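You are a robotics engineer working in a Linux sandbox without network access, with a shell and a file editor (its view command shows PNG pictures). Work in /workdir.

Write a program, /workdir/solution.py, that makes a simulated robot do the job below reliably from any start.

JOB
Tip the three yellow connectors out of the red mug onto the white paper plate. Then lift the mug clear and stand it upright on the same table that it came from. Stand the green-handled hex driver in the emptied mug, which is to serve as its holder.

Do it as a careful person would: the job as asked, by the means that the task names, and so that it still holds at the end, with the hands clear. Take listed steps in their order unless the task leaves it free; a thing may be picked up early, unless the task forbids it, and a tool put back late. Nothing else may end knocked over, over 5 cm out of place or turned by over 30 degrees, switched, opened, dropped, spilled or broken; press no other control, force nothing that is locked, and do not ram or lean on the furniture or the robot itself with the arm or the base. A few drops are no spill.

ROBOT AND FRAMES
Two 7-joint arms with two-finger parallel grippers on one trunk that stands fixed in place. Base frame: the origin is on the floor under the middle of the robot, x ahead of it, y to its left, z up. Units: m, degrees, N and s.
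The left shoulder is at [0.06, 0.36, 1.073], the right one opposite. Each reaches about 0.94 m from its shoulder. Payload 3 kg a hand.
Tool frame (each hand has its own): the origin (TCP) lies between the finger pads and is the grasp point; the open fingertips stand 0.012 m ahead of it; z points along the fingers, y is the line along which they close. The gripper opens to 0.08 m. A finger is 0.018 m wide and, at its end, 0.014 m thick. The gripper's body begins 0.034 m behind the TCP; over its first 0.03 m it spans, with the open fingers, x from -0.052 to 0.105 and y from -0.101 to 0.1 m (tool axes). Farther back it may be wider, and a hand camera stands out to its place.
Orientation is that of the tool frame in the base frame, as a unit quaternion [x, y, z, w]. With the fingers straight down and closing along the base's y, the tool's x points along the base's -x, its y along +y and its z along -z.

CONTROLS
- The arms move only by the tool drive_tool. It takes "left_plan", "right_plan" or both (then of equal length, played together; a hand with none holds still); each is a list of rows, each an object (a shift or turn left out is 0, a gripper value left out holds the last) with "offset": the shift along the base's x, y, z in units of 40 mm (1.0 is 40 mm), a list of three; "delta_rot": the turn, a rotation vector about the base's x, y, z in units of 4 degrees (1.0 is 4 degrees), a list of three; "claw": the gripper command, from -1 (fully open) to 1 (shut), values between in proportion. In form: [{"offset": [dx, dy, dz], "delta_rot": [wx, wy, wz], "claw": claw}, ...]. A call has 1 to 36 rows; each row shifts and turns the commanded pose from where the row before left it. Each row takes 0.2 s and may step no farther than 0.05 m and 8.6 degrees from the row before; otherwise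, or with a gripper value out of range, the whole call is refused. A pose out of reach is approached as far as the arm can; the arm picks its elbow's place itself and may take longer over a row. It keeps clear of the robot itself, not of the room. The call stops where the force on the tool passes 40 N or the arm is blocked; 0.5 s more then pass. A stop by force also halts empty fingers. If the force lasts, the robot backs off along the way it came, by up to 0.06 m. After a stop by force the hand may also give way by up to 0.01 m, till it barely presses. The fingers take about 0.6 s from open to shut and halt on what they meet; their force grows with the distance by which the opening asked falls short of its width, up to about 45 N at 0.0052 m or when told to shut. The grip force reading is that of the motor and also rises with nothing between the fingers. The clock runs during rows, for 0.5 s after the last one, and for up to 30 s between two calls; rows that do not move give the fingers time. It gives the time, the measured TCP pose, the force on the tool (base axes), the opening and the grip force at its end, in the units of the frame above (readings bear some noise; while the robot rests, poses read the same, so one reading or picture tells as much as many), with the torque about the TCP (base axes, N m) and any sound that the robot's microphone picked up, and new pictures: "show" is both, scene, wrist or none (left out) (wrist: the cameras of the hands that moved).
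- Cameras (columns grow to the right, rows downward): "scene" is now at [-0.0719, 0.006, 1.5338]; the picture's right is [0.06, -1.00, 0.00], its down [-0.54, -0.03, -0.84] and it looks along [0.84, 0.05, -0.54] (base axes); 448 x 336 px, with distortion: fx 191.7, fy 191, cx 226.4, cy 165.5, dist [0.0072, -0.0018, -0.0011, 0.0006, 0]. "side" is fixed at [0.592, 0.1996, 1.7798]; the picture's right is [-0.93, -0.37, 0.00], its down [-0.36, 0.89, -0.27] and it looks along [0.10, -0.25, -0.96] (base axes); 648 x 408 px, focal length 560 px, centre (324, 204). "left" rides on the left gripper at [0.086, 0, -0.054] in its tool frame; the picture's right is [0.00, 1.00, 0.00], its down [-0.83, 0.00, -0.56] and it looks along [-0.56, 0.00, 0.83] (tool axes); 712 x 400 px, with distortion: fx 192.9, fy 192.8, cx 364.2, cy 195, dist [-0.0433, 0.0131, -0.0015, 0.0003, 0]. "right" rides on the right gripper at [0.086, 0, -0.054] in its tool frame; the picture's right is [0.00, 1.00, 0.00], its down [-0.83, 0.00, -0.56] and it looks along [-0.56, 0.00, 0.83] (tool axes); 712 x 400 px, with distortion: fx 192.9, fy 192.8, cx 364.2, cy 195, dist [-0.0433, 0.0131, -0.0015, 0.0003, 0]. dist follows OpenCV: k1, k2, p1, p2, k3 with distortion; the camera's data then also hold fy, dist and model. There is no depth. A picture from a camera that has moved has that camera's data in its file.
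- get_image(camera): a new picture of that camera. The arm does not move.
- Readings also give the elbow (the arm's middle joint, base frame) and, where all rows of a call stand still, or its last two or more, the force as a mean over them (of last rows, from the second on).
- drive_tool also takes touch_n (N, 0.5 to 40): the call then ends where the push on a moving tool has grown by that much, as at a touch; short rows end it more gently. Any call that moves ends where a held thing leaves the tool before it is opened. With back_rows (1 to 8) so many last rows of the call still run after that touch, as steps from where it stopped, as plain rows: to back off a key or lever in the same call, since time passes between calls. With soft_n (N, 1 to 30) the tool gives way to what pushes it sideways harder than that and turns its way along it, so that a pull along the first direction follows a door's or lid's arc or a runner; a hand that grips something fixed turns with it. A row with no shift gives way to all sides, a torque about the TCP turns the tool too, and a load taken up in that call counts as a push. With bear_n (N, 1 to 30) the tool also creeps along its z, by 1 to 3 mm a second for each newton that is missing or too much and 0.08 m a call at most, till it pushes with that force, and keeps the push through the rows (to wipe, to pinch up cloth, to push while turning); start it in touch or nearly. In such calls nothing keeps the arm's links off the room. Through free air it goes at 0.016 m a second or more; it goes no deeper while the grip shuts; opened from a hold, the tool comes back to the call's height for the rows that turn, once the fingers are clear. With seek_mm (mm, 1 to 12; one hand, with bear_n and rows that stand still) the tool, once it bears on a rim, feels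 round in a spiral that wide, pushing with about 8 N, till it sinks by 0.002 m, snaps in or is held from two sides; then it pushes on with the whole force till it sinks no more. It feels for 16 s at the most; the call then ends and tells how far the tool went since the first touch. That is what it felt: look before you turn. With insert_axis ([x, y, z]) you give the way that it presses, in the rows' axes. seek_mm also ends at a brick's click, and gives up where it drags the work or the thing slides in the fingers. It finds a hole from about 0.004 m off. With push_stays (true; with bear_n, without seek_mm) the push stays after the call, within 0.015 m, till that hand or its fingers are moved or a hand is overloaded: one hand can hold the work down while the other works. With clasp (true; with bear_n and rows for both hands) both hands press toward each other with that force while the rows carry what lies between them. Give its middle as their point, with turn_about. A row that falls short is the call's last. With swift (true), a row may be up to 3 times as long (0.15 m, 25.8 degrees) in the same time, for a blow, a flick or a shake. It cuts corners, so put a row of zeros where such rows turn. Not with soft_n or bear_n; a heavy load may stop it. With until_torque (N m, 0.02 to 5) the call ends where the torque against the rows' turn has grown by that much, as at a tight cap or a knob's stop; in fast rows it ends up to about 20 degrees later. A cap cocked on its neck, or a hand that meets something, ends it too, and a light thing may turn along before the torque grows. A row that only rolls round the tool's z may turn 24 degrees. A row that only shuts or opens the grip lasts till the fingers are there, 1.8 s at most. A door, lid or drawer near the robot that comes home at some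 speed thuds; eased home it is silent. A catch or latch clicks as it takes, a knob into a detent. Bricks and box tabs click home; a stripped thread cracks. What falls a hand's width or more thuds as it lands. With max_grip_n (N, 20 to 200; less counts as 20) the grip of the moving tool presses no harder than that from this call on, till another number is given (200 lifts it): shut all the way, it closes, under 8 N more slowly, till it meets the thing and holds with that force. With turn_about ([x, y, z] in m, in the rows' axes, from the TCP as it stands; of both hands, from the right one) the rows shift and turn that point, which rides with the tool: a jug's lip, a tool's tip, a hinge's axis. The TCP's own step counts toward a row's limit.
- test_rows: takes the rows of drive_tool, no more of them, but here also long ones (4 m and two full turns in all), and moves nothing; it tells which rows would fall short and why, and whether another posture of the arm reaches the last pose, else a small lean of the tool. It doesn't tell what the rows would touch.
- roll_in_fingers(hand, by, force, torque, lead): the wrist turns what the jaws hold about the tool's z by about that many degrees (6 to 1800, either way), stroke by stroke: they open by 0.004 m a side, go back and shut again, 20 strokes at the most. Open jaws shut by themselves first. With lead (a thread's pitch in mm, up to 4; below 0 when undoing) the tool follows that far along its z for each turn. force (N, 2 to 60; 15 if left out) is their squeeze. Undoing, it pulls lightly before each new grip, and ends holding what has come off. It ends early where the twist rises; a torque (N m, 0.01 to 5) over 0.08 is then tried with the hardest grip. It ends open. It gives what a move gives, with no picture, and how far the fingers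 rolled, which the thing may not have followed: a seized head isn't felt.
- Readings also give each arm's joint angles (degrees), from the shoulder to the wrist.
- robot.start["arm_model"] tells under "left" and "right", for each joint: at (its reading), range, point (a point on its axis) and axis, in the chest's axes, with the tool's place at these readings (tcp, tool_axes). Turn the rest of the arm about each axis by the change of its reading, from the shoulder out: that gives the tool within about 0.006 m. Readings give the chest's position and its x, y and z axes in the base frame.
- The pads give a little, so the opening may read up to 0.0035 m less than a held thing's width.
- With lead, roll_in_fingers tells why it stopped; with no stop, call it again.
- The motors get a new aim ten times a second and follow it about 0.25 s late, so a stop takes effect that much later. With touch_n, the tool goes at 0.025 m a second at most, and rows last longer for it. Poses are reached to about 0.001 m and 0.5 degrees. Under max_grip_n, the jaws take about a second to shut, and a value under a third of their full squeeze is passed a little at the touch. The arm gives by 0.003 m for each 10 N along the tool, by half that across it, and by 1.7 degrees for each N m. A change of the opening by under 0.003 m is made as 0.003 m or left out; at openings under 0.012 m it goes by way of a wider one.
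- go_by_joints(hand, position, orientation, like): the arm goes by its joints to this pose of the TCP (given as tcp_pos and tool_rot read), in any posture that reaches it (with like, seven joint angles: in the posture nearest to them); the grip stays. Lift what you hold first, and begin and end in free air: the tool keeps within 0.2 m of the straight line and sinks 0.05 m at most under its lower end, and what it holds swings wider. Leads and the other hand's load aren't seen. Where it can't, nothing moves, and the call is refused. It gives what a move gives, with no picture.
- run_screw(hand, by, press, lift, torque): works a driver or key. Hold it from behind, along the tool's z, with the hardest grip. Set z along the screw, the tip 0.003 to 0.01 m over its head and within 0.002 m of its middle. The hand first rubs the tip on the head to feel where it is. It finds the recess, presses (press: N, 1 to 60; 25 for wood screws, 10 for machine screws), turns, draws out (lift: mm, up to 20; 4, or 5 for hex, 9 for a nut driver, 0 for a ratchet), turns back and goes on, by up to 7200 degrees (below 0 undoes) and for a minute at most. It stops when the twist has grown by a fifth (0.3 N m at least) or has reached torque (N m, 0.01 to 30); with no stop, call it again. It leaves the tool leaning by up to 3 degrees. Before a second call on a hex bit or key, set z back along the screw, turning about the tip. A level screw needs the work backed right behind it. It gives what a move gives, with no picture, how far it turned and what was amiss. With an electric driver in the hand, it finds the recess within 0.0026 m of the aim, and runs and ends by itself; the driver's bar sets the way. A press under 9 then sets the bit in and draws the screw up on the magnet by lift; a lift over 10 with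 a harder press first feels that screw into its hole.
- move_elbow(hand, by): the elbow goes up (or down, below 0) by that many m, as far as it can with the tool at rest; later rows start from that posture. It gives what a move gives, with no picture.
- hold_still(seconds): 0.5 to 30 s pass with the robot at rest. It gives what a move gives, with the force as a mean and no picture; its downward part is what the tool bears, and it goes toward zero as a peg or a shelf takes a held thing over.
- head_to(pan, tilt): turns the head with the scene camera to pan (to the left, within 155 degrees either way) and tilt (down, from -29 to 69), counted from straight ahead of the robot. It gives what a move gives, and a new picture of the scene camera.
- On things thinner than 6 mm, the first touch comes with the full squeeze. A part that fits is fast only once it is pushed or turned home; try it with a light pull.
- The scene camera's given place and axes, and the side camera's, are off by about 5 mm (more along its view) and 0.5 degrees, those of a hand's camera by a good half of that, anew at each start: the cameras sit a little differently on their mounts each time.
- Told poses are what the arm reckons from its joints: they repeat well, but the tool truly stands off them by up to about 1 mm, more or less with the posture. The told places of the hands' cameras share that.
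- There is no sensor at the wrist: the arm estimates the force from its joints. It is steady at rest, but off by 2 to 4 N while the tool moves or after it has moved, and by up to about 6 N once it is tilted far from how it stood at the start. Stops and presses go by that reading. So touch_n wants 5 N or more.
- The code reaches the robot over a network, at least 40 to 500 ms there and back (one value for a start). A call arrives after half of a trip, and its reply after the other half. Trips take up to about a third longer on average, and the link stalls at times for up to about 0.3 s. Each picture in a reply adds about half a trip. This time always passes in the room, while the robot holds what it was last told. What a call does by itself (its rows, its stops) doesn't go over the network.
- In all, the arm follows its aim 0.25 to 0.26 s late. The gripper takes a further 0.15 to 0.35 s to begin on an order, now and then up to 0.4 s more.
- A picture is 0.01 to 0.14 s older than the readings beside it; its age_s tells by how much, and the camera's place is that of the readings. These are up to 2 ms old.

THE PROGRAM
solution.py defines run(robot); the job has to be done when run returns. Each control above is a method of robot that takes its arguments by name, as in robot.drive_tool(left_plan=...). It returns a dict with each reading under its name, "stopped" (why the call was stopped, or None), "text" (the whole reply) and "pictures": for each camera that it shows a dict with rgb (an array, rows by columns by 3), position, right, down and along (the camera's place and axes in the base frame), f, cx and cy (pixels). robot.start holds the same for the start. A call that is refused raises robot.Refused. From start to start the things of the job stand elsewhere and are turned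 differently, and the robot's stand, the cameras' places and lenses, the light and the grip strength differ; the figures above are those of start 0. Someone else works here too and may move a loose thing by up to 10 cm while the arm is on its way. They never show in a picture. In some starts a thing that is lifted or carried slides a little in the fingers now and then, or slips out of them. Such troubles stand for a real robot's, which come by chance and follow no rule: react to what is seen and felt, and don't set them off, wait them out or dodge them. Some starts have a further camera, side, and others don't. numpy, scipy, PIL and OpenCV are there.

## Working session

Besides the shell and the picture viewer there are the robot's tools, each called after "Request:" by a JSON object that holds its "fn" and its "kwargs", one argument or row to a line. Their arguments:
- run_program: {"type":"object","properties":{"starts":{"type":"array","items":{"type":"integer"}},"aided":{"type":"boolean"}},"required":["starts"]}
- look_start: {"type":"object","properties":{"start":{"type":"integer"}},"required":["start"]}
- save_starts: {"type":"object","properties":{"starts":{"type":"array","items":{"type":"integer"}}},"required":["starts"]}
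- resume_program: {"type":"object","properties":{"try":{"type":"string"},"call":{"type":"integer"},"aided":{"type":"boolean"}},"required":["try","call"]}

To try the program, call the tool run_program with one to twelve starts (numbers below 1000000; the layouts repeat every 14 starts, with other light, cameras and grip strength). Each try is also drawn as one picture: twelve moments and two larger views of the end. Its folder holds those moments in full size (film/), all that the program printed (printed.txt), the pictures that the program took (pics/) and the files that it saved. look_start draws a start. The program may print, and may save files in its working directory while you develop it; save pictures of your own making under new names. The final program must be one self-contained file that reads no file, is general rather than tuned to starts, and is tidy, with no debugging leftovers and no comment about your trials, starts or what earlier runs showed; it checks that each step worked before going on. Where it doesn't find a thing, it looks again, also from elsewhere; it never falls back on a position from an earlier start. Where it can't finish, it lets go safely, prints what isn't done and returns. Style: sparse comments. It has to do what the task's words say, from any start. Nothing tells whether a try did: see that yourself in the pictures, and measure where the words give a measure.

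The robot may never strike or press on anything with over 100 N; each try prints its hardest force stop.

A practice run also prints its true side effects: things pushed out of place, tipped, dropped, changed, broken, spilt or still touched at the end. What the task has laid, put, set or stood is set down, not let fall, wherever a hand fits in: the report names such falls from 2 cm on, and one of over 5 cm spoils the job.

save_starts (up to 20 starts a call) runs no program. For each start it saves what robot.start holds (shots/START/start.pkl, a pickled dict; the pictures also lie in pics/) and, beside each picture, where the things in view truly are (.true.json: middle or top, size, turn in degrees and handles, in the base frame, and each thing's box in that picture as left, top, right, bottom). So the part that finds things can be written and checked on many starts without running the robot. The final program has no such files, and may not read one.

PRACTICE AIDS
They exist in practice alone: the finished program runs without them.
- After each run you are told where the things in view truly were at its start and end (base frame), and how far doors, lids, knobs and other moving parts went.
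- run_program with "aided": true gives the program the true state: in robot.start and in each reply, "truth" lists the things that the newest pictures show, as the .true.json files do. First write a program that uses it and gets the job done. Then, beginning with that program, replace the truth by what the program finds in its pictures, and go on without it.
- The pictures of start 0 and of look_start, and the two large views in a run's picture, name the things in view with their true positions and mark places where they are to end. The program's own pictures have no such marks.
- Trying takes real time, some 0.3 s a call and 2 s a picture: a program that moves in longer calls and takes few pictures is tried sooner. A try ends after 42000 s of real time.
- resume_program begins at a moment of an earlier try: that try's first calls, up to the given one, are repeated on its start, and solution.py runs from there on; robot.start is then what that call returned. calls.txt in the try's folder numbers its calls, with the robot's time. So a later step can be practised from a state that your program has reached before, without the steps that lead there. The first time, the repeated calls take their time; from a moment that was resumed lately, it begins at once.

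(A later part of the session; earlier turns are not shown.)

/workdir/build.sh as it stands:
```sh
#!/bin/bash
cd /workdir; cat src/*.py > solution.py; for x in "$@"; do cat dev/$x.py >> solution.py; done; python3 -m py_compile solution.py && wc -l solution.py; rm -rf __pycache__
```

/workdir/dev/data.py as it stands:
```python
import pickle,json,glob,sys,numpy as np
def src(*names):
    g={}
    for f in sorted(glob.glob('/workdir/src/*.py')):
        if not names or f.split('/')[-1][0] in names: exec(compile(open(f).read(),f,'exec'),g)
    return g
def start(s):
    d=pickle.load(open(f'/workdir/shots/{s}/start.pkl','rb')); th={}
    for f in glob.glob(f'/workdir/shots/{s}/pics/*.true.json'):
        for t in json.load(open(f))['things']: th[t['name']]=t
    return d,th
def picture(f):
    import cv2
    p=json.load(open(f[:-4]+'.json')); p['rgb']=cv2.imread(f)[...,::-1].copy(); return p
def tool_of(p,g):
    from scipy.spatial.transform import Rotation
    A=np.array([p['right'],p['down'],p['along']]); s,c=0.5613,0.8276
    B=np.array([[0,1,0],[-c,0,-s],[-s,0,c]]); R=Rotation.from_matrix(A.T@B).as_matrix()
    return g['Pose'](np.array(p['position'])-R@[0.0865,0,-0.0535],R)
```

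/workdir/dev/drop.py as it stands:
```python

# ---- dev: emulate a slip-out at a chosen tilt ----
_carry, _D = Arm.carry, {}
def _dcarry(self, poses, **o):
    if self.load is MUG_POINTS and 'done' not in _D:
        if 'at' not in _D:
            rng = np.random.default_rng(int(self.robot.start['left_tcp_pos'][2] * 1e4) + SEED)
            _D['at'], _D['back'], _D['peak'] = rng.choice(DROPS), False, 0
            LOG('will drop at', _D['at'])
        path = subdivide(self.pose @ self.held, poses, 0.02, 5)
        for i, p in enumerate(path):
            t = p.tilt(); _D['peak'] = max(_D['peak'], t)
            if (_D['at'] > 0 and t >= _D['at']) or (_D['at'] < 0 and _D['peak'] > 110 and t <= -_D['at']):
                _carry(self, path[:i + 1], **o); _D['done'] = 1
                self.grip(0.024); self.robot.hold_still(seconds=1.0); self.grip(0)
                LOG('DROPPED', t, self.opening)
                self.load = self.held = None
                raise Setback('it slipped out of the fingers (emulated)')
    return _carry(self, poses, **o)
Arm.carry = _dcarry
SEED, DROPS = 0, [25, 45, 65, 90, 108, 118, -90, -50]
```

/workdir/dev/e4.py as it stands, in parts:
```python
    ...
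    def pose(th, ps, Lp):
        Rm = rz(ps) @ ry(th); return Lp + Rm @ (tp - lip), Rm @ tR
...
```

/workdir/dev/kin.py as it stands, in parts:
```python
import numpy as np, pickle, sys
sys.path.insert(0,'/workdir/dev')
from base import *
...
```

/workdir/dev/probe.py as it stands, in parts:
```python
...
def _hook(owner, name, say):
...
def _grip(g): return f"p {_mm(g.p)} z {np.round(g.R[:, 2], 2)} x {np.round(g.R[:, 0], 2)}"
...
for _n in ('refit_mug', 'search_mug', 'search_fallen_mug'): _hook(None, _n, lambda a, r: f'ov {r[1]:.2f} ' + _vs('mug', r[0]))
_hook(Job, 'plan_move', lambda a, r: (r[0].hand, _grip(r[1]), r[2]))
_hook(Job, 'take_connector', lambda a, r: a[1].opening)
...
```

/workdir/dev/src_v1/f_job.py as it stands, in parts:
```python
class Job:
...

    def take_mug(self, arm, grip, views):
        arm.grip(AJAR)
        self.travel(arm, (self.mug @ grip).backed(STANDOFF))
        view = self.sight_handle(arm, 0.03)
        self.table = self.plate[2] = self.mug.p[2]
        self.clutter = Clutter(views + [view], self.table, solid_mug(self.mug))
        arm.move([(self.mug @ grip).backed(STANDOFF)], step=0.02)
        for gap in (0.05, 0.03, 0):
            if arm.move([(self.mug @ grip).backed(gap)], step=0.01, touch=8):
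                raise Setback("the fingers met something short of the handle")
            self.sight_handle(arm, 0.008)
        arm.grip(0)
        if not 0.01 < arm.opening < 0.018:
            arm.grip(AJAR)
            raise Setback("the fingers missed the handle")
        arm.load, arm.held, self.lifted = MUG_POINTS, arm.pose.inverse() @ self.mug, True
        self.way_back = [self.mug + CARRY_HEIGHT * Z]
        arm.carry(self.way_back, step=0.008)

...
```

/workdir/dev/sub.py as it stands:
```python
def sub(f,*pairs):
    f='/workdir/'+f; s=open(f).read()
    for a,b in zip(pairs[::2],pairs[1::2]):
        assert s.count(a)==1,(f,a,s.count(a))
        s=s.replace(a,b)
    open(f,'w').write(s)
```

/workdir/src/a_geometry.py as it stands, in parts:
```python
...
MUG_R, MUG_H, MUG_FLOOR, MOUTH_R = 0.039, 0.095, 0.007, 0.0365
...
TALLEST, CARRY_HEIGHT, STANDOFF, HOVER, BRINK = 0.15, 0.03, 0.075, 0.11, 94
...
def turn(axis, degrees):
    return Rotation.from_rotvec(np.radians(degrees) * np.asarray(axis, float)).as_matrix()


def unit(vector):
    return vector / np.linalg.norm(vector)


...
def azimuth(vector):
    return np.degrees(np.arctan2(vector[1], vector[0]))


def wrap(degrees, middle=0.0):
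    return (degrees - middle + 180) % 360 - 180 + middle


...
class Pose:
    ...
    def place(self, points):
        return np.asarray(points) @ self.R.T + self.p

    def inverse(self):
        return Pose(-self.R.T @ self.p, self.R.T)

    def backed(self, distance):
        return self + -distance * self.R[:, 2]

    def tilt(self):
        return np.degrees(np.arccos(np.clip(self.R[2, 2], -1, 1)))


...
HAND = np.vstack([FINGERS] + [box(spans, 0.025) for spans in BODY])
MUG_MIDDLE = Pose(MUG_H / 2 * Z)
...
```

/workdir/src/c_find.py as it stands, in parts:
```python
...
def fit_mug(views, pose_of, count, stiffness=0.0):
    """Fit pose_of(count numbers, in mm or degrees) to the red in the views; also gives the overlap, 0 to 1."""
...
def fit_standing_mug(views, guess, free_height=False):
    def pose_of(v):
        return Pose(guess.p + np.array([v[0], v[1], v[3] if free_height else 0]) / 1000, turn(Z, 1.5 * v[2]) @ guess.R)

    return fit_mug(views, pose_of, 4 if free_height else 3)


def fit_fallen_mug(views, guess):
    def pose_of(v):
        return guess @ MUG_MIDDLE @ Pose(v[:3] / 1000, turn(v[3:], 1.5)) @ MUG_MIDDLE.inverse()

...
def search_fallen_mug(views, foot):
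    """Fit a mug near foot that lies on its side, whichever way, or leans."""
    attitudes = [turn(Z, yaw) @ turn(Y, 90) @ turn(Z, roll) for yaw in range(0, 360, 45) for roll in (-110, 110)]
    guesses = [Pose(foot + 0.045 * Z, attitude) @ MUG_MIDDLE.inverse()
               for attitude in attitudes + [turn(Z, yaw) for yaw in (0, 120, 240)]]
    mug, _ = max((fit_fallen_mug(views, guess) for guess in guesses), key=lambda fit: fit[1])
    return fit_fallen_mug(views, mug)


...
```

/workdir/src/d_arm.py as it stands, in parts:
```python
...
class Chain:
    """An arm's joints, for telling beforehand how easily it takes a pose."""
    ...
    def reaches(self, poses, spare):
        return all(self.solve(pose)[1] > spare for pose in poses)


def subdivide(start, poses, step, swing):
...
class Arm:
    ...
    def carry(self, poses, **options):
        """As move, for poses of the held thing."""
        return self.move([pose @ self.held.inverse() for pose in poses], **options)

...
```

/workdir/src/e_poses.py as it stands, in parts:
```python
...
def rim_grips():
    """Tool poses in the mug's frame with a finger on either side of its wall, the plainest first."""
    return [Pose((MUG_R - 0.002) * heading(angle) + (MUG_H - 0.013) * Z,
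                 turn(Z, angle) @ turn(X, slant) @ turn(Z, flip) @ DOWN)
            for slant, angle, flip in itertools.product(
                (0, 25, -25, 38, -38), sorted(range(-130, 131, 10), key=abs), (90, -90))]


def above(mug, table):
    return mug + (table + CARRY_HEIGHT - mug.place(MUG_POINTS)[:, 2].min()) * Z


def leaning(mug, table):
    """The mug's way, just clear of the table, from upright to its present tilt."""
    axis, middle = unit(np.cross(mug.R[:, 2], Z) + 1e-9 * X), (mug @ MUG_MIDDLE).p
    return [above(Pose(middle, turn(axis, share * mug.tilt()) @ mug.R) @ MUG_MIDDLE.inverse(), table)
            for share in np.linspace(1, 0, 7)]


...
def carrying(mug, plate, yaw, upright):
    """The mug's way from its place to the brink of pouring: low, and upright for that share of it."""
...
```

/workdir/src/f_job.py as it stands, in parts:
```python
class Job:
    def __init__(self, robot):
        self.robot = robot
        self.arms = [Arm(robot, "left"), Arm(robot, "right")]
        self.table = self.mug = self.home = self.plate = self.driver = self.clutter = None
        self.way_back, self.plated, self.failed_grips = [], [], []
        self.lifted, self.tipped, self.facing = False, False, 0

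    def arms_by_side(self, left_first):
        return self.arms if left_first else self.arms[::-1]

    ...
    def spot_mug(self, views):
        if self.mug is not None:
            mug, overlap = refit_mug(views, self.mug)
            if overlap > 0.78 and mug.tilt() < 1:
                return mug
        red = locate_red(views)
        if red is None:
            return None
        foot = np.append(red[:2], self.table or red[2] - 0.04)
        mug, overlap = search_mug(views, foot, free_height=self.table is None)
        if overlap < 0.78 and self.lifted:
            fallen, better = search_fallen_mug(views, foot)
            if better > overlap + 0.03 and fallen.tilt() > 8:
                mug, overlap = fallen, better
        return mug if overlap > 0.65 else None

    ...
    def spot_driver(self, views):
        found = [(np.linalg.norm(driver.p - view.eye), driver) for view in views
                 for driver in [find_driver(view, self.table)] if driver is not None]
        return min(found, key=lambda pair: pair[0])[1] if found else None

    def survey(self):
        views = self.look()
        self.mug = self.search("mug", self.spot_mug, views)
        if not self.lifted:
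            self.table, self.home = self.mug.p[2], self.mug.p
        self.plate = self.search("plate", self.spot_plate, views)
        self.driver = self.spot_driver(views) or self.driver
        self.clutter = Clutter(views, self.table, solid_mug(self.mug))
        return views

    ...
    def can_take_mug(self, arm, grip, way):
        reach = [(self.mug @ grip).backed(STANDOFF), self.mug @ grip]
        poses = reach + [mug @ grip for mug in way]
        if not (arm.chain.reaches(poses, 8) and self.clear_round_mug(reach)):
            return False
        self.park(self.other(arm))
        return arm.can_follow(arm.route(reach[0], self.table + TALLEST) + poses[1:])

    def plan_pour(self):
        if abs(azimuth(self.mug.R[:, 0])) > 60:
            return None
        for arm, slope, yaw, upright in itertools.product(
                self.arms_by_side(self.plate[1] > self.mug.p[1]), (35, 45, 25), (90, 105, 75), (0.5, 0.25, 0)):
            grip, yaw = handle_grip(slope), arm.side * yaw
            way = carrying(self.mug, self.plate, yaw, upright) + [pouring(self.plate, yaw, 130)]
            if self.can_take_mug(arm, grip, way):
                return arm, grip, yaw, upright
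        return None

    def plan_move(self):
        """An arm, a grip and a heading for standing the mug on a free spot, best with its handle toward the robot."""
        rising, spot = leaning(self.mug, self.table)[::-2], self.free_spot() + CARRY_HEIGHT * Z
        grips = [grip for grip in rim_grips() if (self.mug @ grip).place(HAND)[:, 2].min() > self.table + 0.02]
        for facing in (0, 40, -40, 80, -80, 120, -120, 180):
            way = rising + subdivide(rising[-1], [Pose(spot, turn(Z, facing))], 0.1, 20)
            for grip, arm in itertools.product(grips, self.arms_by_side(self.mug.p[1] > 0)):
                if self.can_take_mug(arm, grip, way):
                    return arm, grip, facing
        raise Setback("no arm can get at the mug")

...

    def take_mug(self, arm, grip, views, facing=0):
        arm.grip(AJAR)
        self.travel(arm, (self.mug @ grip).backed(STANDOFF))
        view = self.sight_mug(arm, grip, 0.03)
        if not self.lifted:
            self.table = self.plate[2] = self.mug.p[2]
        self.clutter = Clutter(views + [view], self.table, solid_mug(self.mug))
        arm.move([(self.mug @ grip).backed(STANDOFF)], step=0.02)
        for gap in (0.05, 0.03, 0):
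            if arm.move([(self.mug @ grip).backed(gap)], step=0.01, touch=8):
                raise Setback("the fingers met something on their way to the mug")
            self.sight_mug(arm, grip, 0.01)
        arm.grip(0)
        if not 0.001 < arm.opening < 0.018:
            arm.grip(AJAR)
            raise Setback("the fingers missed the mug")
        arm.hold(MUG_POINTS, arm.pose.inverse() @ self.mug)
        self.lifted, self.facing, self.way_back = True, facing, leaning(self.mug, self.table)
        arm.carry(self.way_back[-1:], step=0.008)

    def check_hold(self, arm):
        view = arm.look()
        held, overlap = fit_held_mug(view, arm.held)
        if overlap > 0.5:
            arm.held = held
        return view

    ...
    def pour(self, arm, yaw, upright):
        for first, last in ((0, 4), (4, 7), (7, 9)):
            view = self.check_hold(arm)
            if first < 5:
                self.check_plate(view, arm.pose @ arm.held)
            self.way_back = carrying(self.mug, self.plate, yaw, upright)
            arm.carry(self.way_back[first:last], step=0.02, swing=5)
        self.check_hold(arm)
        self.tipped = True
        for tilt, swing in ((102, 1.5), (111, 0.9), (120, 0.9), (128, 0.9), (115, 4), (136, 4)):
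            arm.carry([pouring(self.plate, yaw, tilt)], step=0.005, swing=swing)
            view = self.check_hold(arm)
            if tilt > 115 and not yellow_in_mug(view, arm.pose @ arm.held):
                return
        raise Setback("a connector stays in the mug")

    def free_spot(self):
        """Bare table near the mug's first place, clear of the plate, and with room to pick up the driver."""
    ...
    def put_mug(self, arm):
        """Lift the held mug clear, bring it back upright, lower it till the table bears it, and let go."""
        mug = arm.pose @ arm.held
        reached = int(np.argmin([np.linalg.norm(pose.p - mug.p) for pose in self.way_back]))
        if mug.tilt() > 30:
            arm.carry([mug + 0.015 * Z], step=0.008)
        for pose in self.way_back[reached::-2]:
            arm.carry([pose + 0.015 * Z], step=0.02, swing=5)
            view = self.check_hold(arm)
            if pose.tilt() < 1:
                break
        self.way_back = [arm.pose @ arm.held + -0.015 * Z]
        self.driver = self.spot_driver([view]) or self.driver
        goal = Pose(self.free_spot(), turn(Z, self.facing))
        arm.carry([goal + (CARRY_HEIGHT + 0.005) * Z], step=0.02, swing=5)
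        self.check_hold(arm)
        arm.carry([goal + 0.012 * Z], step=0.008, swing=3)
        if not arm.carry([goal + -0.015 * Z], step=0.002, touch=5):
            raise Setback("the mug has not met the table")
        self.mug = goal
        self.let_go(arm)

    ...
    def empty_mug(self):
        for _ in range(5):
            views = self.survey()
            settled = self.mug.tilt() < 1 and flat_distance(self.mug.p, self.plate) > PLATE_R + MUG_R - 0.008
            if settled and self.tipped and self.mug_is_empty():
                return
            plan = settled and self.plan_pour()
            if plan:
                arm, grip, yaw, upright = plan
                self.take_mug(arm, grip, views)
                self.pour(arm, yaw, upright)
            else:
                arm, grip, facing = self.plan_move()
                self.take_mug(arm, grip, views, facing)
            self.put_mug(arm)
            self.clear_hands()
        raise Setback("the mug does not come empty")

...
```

View /workdir/view/a.png

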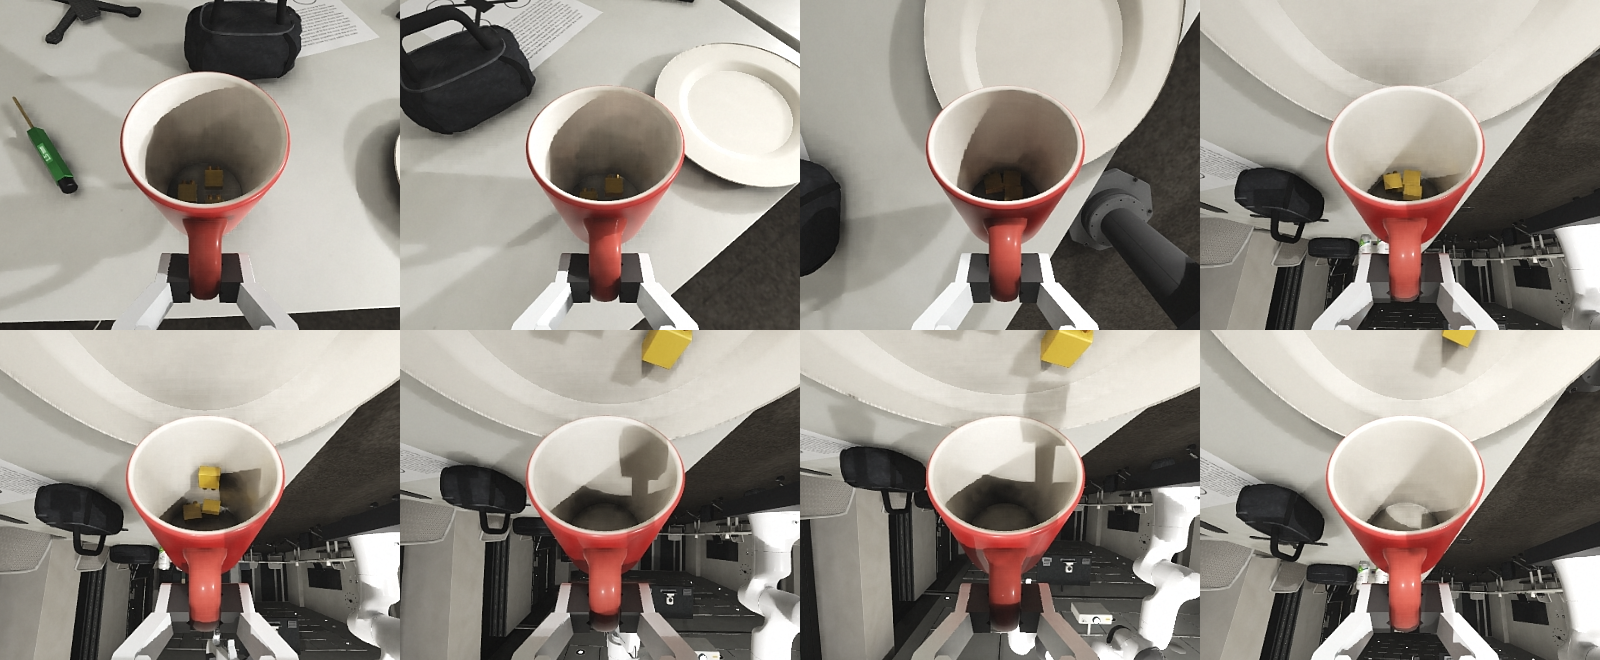

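```bash
cd /workdir; sed -n '/DROPPED/,$p' runs/014_start4/log.txt | sed -n 9,16p | cut -c1-260; sed -n '/DROPPED/,$p' runs/014_start1/log.txt | sed -n 9,30p | cut -c1-200; cd dev; cat > t9.py <<'EOF'
from data import *
g=src('a','b','c','d','e'); globals().update(g)
d,th=start(4)
for yaw in range(0,360,45):
  for roll in (-115,115):
    mug=Pose([0.66,-0.02,0.779],turn(Z,yaw)@turn(Y,90)@turn(Z,roll))@MUG_MIDDLE.inverse()
    grips=[gr for gr in rim_grips() if (mug@gr).place(HAND)[:,2].min()>0.76]
    o=f'{yaw} {roll} grips {len(grips)}'
    rising=leaning(mug,0.74)[::-2]
    for h in ('left','right'):
        C=Chain(d,h)
        a=[gr for gr in grips if C.reaches([mug@gr,(mug@gr).backed(STANDOFF)],8)]
        b=[gr for gr in a if C.reaches([m@gr for m in rising],8)]
        o+=f' | {h} {len(a)} {len(b)}'
    print(o)
EOF
python3 t9.py
```

```text
58s c40 find_plate [655, -283, 737] err [-4, -4] score 0.57 
58s c40 spot_driver [624, 316, 746] yaw -5 tilt -0 | err [-1, -3, -2] true yaw -4.0 tilt 0 
58s c40 free_spot [0, 0, -4] 
58s c40 plan_move SETBACK no arm can get at the mug
58s c40 empty_mug SETBACK no arm can get at the mug
58s c40 clear_hands done 
58s c42 refit_mug ov 0.77 [647, -67, 782] yaw 7 tilt 91 | err [-6, -1, 2] true yaw -173.0 tilt 89 
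58s c42 search_mug ov 0.34 [646, -35, 737] yaw -61 tilt 0 | err [5, 3, 14] true yaw -173.0 tilt 89 
40s c29 find_plate [741, -438, 737] err [-2, 0] score 0.62 
40s c29 spot_driver [785, 76, 746] yaw 142 tilt -0 | err [-3, 1, -2] true yaw 143.0 tilt 0 
40s c29 free_spot [0, -30, -1] 
40s c30 plan_move ('right', 'p [35, 13, 82] z [-0.21  0.58 -0.79] x [ 0.27 -0.74 -0.62]', 0) 
50s c33 refit_mug ov 0.96 [647, -346, 785] yaw 4 tilt 99 | err [-1, -9, -2] true yaw 178.0 tilt 89 
53s c36 refit_mug ov 0.96 [647, -346, 785] yaw 3 tilt 98 | err [0, -8, -1] true yaw 178.0 tilt 89 
54s c38 refit_mug ov 0.97 [645, -352, 785] yaw 2 tilt 97 | err [0, -7, -1] true yaw 177.0 tilt 89 
57s c40 refit_mug ov 0.97 [635, -385, 785] yaw -5 tilt 98 | err [-1, -6, -1] true yaw 170.0 tilt 89 
57s c40 take_mug SETBACK the mug is not where it was
57s c40 empty_mug SETBACK the mug is not where it was
64s c44 clear_hands done 
64s c46 refit_mug ov 0.84 [633, -385, 781] yaw -8 tilt 96 | err [-3, -5, -2] true yaw 170.0 tilt 89 
64s c46 search_mug ov 0.33 [640, -367, 737] yaw -84 tilt 0 | err [11, -18, 14] true yaw 170.0 tilt 89 
64s c46 search_fallen_mug ov 0.84 [633, -385, 780] yaw -8 tilt 95 | err [-3, -5, -2] true yaw 170.0 tilt 89 (4.2)
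64s c46 spot_mug [633, -385, 780] yaw -8 tilt 95 | err [-3, -5, -2] true yaw 170.0 tilt 89 (5.0)
64s c46 find_plate [753, -450, 737] err [0, 1] score 0.57 
64s c46 spot_driver [785, 76, 746] yaw 142 tilt -0 | err [-3, 1, -2] true yaw 143.0 tilt 0 
64s c46 free_spot [0, -70, -1] 
64s c47 plan_move ('right', 'p [35, 13, 82] z [-0.14  0.4  -0.91] x [ 0.31 -0.85 -0.42]', 0) 
75s c50 refit_mug ov 0.93 [634, -387, 784] yaw -5 tilt 98 | err [-2, -8, -2] true yaw 170.0 tilt 89 
78s c53 refit_mug ov 0.94 [634, -387, 783] yaw -5 tilt 98 | err [-2, -8, -3] true yaw 170.0 tilt 89 
79s c55 refit_mug ov 0.94 [631, -392, 784] yaw -7 tilt 97 | err [-3, -7, -2] true yaw 169.0 tilt 89 
0 -115 grips 3 | left 0 0 | right 0 0
0 115 grips 3 | left 0 0 | right 0 0
45 -115 grips 3 | left 0 0 | right 0 0
45 115 grips 3 | left 1 0 | right 0 0
90 -115 grips 3 | left 3 0 | right 0 0
90 115 grips 3 | left 3 0 | right 0 0
135 -115 grips 3 | left 1 0 | right 3 3
135 115 grips 3 | left 2 0 | right 3 3
180 -115 grips 3 | left 3 1 | right 2 1
180 115 grips 3 | left 2 0 | right 3 1
225 -115 grips 3 | left 3 3 | right 3 1
225 115 grips 3 | left 3 3 | right 2 0
270 -115 grips 3 | left 0 0 | right 3 0
270 115 grips 3 | left 0 0 | right 3 0
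315 -115 grips 3 | left 0 0 | right 1 0
315 115 grips 3 | left 0 0 | right 1 1
```

```bash
cd /workdir/dev; cat > /tmp/ed6.py <<'EOF'
import sys,re; sys.path.insert(0,'/workdir/dev')
from sub import sub
sub('src/c_find.py','''    def pose_of(v):
        return guess @ MUG_MIDDLE @ Pose(v[:3] / 1000, turn(v[3:], 1.5)) @ MUG_MIDDLE.inverse()

    return fit_mug(views, pose_of, 6, stiffness=0.03)
''','''    def pose_of(v):
        middle = (guess @ MUG_MIDDLE).p + np.array([v[0], v[1], 0]) / 1000
        return Pose(middle, turn(Z, 1.5 * v[2]) @ guess.R @ turn(Z, 1.5 * v[3])) @ MUG_MIDDLE.inverse()

    return fit_mug(views, pose_of, 4)
''',
'''    """Fit a mug near foot that lies on its side, whichever way, or leans."""
    attitudes = [turn(Z, yaw) @ turn(Y, 90) @ turn(Z, roll) for yaw in range(0, 360, 45) for roll in (-110, 110)]
    guesses = [Pose(foot + 0.045 * Z, attitude) @ MUG_MIDDLE.inverse()
               for attitude in attitudes + [turn(Z, yaw) for yaw in (0, 120, 240)]]
''','''    """Fit a mug that lies on its side near foot, whichever way."""
    guesses = [Pose(foot + MUG_R * Z, turn(Z, yaw) @ turn(Y, 90) @ turn(Z, roll)) @ MUG_MIDDLE.inverse()
               for yaw in range(0, 360, 45) for roll in (-110, 110)]
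''')
sub('src/e_poses.py','(MUG_H - 0.013) * Z','(MUG_H - 0.011) * Z',
'''(0, 25, -25, 38, -38), sorted(range(-130, 131, 10), key=abs)''','''(0, 22, -22, 32, -32), sorted(range(-130, 131, 10), key=abs)''',
'''def leaning(mug, table):
    """The mug's way, just clear of the table, from upright to its present tilt."""
    axis, middle = unit(np.cross(mug.R[:, 2], Z) + 1e-9 * X), (mug @ MUG_MIDDLE).p
    return [above(Pose(middle, turn(axis, share * mug.tilt()) @ mug.R) @ MUG_MIDDLE.inverse(), table)
            for share in np.linspace(1, 0, 7)]
''','''def righting(mug, table, swing=0.0):
    """The mug's way, just clear of the table, till it is upright and has swung round by so many degrees."""
    axis, middle = unit(np.cross(mug.R[:, 2], Z) + 1e-9 * X), (mug @ MUG_MIDDLE).p
    rotations = [turn(Z, min(2 * share, 1) * swing) @ turn(axis, share * mug.tilt()) @ mug.R
                 for share in np.linspace(0, 1, 9)]
    return [above(Pose(middle, rotation) @ MUG_MIDDLE.inverse(), table) for rotation in rotations]
''')
sub('src/f_job.py',
'''            if better > overlap + 0.03 and fallen.tilt() > 8:''','''            if better > overlap + 0.03:''',
'''        """An arm, a grip and a heading for standing the mug on a free spot, best with its handle toward the robot."""
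        rising, spot = leaning(self.mug, self.table)[::-2], self.free_spot() + CARRY_HEIGHT * Z
''','''        """An arm, a grip and a way for standing the mug on a free spot, best with its handle toward the robot."""
        spot, upright = self.free_spot() + CARRY_HEIGHT * Z, righting(self.mug, self.table)[-1]
''',
'''        for facing in (0, 40, -40, 80, -80, 120, -120, 180):
            way = rising + subdivide(rising[-1], [Pose(spot, turn(Z, facing))], 0.1, 20)
            for grip, arm in itertools.product(grips, self.arms_by_side(self.mug.p[1] > 0)):
                if self.can_take_mug(arm, grip, way):
                    return arm, grip, facing
''','''        for facing in sorted(range(-150, 181, 30), key=abs):
            way = righting(self.mug, self.table, wrap(facing - azimuth(upright.R[:, 0])))
            for grip, arm in itertools.product(grips, self.arms_by_side(self.mug.p[1] > 0)):
                if self.can_take_mug(arm, grip, way + [Pose(spot, way[-1].R)]):
                    return arm, grip, way
''',
'''    def take_mug(self, arm, grip, views, facing=0):''','''    def take_mug(self, arm, grip, views):''',
'''        self.lifted, self.facing, self.way_back = True, facing, leaning(self.mug, self.table)
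        arm.carry(self.way_back[-1:], step=0.008)
''','''        self.lifted, self.facing, self.way_back = True, np.eye(3), righting(self.mug, self.table)
        arm.carry(self.way_back[:1], step=0.008)
''',
'''False, False, 0
''','''False, False, None
''',
'''            self.way_back = carrying(self.mug, self.plate, yaw, upright)
            arm.carry(self.way_back[first:last], step=0.02, swing=5)
''','''            way = carrying(self.mug, self.plate, yaw, upright)
            self.way_back = [pose for pose in way[::-1] if pose.tilt() > 1] + [way[round(8 * upright)]]
            arm.carry(way[first:last], step=0.02, swing=5)
''',
'''        for pose in self.way_back[reached::-2]:
            arm.carry([pose + 0.015 * Z], step=0.02, swing=5)
            view = self.check_hold(arm)
            if pose.tilt() < 1:
                break
        self.way_back = [arm.pose @ arm.held + -0.015 * Z]
''','''        for pose in self.way_back[reached:][::-2][::-1]:
            arm.carry([pose + 0.015 * Z], step=0.02, swing=5)
            view = self.check_hold(arm)
''',
'''Pose(self.free_spot(), turn(Z, self.facing))''','''Pose(self.free_spot(), self.facing)''',
'''                arm, grip, facing = self.plan_move()
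                self.take_mug(arm, grip, views, facing)
''','''                arm, grip, way = self.plan_move()
                self.take_mug(arm, grip, views)
                self.way_back, self.facing = way, way[-1].R
''')
sub('dev/probe.py',"_hook(Job, 'plan_move', lambda a, r: (r[0].hand, _grip(r[1]), r[2]))","_hook(Job, 'plan_move', lambda a, r: (r[0].hand, _grip(r[1]), azimuth(r[2][-1].R[:, 0])))")
EOF
python3 /tmp/ed6.py; grep -n -A22 "def put_mug" ../src/f_job.py
```

```text
204:    def put_mug(self, arm):
205-        """Lift the held mug clear, bring it back upright, lower it till the table bears it, and let go."""
206-        mug = arm.pose @ arm.held
207-        reached = int(np.argmin([np.linalg.norm(pose.p - mug.p) for pose in self.way_back]))
208-        if mug.tilt() > 30:
209-            arm.carry([mug + 0.015 * Z], step=0.008)
210-        for pose in self.way_back[reached:][::-2][::-1]:
211-            arm.carry([pose + 0.015 * Z], step=0.02, swing=5)
212-            view = self.check_hold(arm)
213-        self.driver = self.spot_driver([view]) or self.driver
214-        goal = Pose(self.free_spot(), self.facing)
215-        arm.carry([goal + (CARRY_HEIGHT + 0.005) * Z], step=0.02, swing=5)
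216-        self.check_hold(arm)
217-        arm.carry([goal + 0.012 * Z], step=0.008, swing=3)
218-        if not arm.carry([goal + -0.015 * Z], step=0.002, touch=5):
219-            raise Setback("the mug has not met the table")
220-        self.mug = goal
221-        self.let_go(arm)
222-
223-    def mug_is_empty(self):
224-        arm = self.arms_by_side(self.mug.p[1] > 0)[0]
225-        view = self.look_at(arm, self.mug.p, 45 * arm.side, 88, 0.26)
226-        self.park(arm)
```

```bash
cd /workdir/dev; cat > /tmp/ed7.py <<'EOF'
import sys,re; sys.path.insert(0,'/workdir/dev')
from sub import sub
sub('src/f_job.py','''        reached = int(np.argmin([np.linalg.norm(pose.p - mug.p) for pose in self.way_back]))
        if mug.tilt() > 30:
            arm.carry([mug + 0.015 * Z], step=0.008)
        for pose in self.way_back[reached:][::-2][::-1]:
            arm.carry([pose + 0.015 * Z], step=0.02, swing=5)
            view = self.check_hold(arm)
        self.driver = self.spot_driver([view]) or self.driver
''','''        if mug.tilt() > 20:
            arm.carry([mug + 0.015 * Z], step=0.008)
            reached = int(np.argmin([np.linalg.norm(pose.p - mug.p) for pose in self.way_back]))
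            for pose in self.way_back[reached:][::-2][::-1]:
                self.check_hold(arm)
                arm.carry([pose + 0.015 * Z], step=0.02, swing=5)
        self.driver = self.spot_driver([self.check_hold(arm)]) or self.driver
''',
'''            self.way_back = [pose for pose in way[::-1] if pose.tilt() > 1] + [way[round(8 * upright)]]
''','''            self.way_back = way[round(8 * upright):][::-1]
''',
'''        if not self.lifted:
            self.table, self.home = self.mug.p[2], self.mug.p
''','''        if not self.lifted:
            self.table, self.home = self.mug.p[2], self.mug.p
        self.tipped |= self.mug.tilt() > 1
''')
sub('dev/drop.py','SEED, DROPS = 0, [25, 45, 65, 90, 108, 118, -90, -50]','SEED, DROPS = 0, [22, 30, 35, 45, -45, -30]')
EOF
python3 /tmp/ed7.py; ../build.sh probe drop
```

```text
1287 solution.py
```

Request:
{"fn": "run_program", "kwargs": {
  "starts": [0,1,4,5,6,9],
  "aided": true
}}

```text
start 0: the program ran to its end; ended at 389 s after 193 calls; force stops 0; side effects: tea mug tipped; connector on the floor; connector on the floor; tea mug was dropped, not set down; picture: runs/016_start0/film.png
truly, at the start (base frame, m): mug middle [0.692, 0.07, 0.787], turned 180.0 degrees; paper plate middle [0.712, -0.14, 0.749], turned -76.0 degrees; power connector middle [0.696, 0.062, 0.751], turned 0.0 degrees; power connector middle [0.724, 0.062, 0.751], turned 0.0 degrees; power connector middle [0.71, 0.085, 0.751], turned 0.0 degrees; second window-side table top top [0.975, 0.413, 0.74], turned -88.0 degrees; hex driver middle [0.811, 0.21, 0.748], turned -59.0 degrees
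truly, at the end (base frame, m): mug middle [0.437, -0.033, 0.031], turned 135.0 degrees; paper plate middle [0.7, -0.184, 0.749], turned -74.0 degrees; power connector middle [0.207, -0.094, 0.004], turned -97.0 degrees; power connector middle [0.219, -0.082, 0.05], turned 22.0 degrees; power connector middle [0.427, 0.86, 0.004], turned -175.0 degrees; second window-side table top top [0.975, 0.413, 0.74], turned -88.0 degrees; hex driver middle [0.811, 0.21, 0.748], turned -59.0 degrees; slim can middle [0.832, 0.566, 0.807], turned 55.0 degrees
Setback: it slipped out of the fingers (emulated)
Setback: the mug is not to be seen
Setback: the mug is not to be seen
Setback: the mug is not to be seen
Setback: the mug is not to be seen
Setback: the mug is not to be seen
Setback: the mug is not to be seen
Setback: the mug is not to be seen
Not done: emptying the mug and standing it down, and standing the driver in it.

start 1: the program ran to its end; ended at 56 s after 39 calls; force stops 0; side effects: tea mug tipped; picture: runs/016_start1/film.png
truly, at the start (base frame, m): mug middle [0.642, -0.03, 0.787], turned 180.0 degrees; paper plate middle [0.735, -0.366, 0.749], turned 95.0 degrees; power connector middle [0.646, -0.038, 0.751], turned 0.0 degrees; power connector middle [0.674, -0.038, 0.751], turned 0.0 degrees; power connector middle [0.66, -0.015, 0.751], turned 0.0 degrees; second window-side table top top [0.925, 0.313, 0.74], turned -88.0 degrees; hex driver middle [0.762, 0.095, 0.748], turned 143.0 degrees
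truly, at the end (base frame, m): mug middle [0.718, -0.123, 0.771], turned 169.0 degrees; paper plate middle [0.741, -0.402, 0.749], turned 91.0 degrees; power connector middle [0.733, -0.137, 0.749], turned -9.0 degrees; power connector middle [0.728, -0.156, 0.753], turned -9.0 degrees; power connector middle [0.745, -0.157, 0.762], turned -18.0 degrees; second window-side table top top [0.925, 0.313, 0.74], turned -88.0 degrees; hex driver middle [0.762, 0.095, 0.748], turned 143.0 degrees; slim can middle [0.782, 0.466, 0.807], turned 55.0 degrees; slim can middle [0.876, 0.541, 0.807], turned 13.0 degrees
Setback: it slipped out of the fingers (emulated)
Setback: no arm can get at the mug
Setback: no arm can get at the mug
Setback: no arm can get at the mug
Setback: no arm can get at the mug
Setback: no arm can get at the mug
Setback: no arm can get at the mug
Setback: no arm can get at the mug
Not done: emptying the mug and standing it down, and standing the driver in it.

start 4: the program ran to its end; ended at 81 s after 55 calls; force stops 0; side effects: tea mug tipped; tea mug was dropped, not set down; picture: runs/016_start4/film.png
truly, at the start (base frame, m): mug middle [0.642, 0.02, 0.787], turned 180.0 degrees; paper plate middle [0.669, -0.264, 0.749], turned 69.0 degrees; power connector middle [0.646, 0.012, 0.751], turned 0.0 degrees; power connector middle [0.674, 0.012, 0.751], turned 0.0 degrees; power connector middle [0.66, 0.035, 0.751], turned 0.0 degrees; second window-side table top top [0.925, 0.363, 0.74], turned -88.0 degrees; hex driver middle [0.659, 0.316, 0.748], turned -4.0 degrees; slim can middle [0.782, 0.516, 0.807], turned 55.0 degrees
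truly, at the end (base frame, m): mug middle [0.667, -0.017, 0.771], turned 167.0 degrees; paper plate middle [0.67, -0.295, 0.749], turned 59.0 degrees; power connector middle [0.635, -0.312, 0.749], turned -33.0 degrees; power connector middle [0.643, -0.284, 0.749], turned 47.0 degrees; power connector middle [0.688, -0.284, 0.749], turned -44.0 degrees; second window-side table top top [0.925, 0.363, 0.74], turned -88.0 degrees; hex driver middle [0.659, 0.316, 0.748], turned -4.0 degrees; slim can middle [0.782, 0.516, 0.807], turned 55.0 degrees
Setback: it slipped out of the fingers (emulated)
Setback: no arm can get at the mug
Setback: no arm can get at the mug
Setback: no arm can get at the mug
Setback: no arm can get at the mug
Setback: no arm can get at the mug
Setback: no arm can get at the mug
Setback: no arm can get at the mug
Not done: emptying the mug and standing it down, and standing the driver in it.

start 5: the program ran to its end; ended at 282 s after 193 calls; force stops 0; side effects: tea mug tipped; paper plate was pushed out of place; tea mug was dropped, not set down; picture: runs/016_start5/film.png
truly, at the start (base frame, m): mug middle [0.642, -0.03, 0.787], turned 180.0 degrees; paper plate middle [0.669, -0.229, 0.749], turned 95.0 degrees; power connector middle [0.646, -0.038, 0.751], turned 0.0 degrees; power connector middle [0.674, -0.038, 0.751], turned 0.0 degrees; power connector middle [0.66, -0.015, 0.751], turned 0.0 degrees; second window-side table top top [0.925, 0.313, 0.74], turned -88.0 degrees; hex driver middle [0.621, 0.374, 0.748], turned -4.0 degrees
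truly, at the end (base frame, m): mug middle [0.664, -0.005, 0.771], turned 165.0 degrees; paper plate middle [0.657, -0.491, 0.749], turned 123.0 degrees; power connector middle [0.674, -0.032, 0.753], turned -26.0 degrees; power connector middle [0.685, -0.016, 0.751], turned 43.0 degrees; power connector middle [0.681, -0.044, 0.755], turned -14.0 degrees; second window-side table top top [0.925, 0.313, 0.74], turned -88.0 degrees; hex driver middle [0.621, 0.374, 0.748], turned -4.0 degrees; slim can middle [0.782, 0.466, 0.807], turned 55.0 degrees; slim can middle [0.876, 0.541, 0.807], turned 13.0 degrees
Setback: it slipped out of the fingers (emulated)
Setback: the plate is not to be seen
Setback: the plate is not to be seen
Setback: the plate is not to be seen
Setback: the plate is not to be seen
Setback: the plate is not to be seen
Setback: the plate is not to be seen
Setback: the plate is not to be seen
Not done: emptying the mug and standing it down, and standing the driver in it.

start 6: the program ran to its end; ended at 224 s after 152 calls; force stops 0; side effects: none; picture: runs/016_start6/film.png
truly, at the start (base frame, m): mug middle [0.642, 0.02, 0.787], turned 180.0 degrees; paper plate middle [0.685, -0.198, 0.749], turned 99.0 degrees; power connector middle [0.646, 0.012, 0.751], turned 0.0 degrees; power connector middle [0.674, 0.012, 0.751], turned 0.0 degrees; power connector middle [0.66, 0.035, 0.751], turned 0.0 degrees; second window-side table top top [0.925, 0.363, 0.74], turned -88.0 degrees; hex driver middle [0.608, 0.324, 0.748], turned -62.0 degrees; slim can middle [0.782, 0.516, 0.807], turned 55.0 degrees
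truly, at the end (base frame, m): mug middle [0.64, 0.022, 0.787], turned 180.0 degrees; paper plate middle [0.685, -0.2, 0.749], turned 99.0 degrees; power connector middle [0.672, -0.26, 0.749], turned 65.0 degrees; power connector middle [0.685, -0.216, 0.753], turned 94.0 degrees; power connector middle [0.707, -0.23, 0.749], turned 154.0 degrees; second window-side table top top [0.925, 0.363, 0.74], turned -88.0 degrees; hex driver middle [0.661, 0.007, 0.821], turned 89.0 degrees; tool pouch middle [0.887, -0.027, 0.791], turned 90.0 degrees
Setback: it slipped out of the fingers (emulated)

start 9: the program ran to its end; ended at 277 s after 193 calls; force stops 0; side effects: tea mug tipped; paper plate was pushed out of place; picture: runs/016_start9/film.png
truly, at the start (base frame, m): mug middle [0.642, 0.07, 0.787], turned 180.0 degrees; paper plate middle [0.662, -0.206, 0.749], turned 4.0 degrees; power connector middle [0.646, 0.062, 0.751], turned 0.0 degrees; power connector middle [0.674, 0.062, 0.751], turned 0.0 degrees; power connector middle [0.66, 0.085, 0.751], turned 0.0 degrees; second window-side table top top [0.925, 0.413, 0.74], turned -88.0 degrees; hex driver middle [0.79, 0.397, 0.748], turned 42.0 degrees
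truly, at the end (base frame, m): mug middle [0.354, -0.638, 0.031], turned -132.0 degrees; paper plate middle [0.689, -0.299, 0.749], turned 8.0 degrees; power connector middle [0.381, -0.637, 0.01], turned 138.0 degrees; power connector middle [0.352, -0.614, 0.009], turned -42.0 degrees; power connector middle [0.34, -0.603, 0.013], turned -133.0 degrees; second window-side table top top [0.925, 0.413, 0.74], turned -88.0 degrees; hex driver middle [0.79, 0.397, 0.748], turned 42.0 degrees; slim can middle [0.782, 0.566, 0.807], turned 55.0 degrees
Setback: it slipped out of the fingers (emulated)
Setback: the mug is not to be seen
Setback: the mug is not to be seen
Setback: the mug is not to be seen
Setback: the mug is not to be seen
Setback: the mug is not to be seen
Setback: the mug is not to be seen
Setback: the mug is not to be seen
Not done: emptying the mug and standing it down, and standing the driver in it.
```

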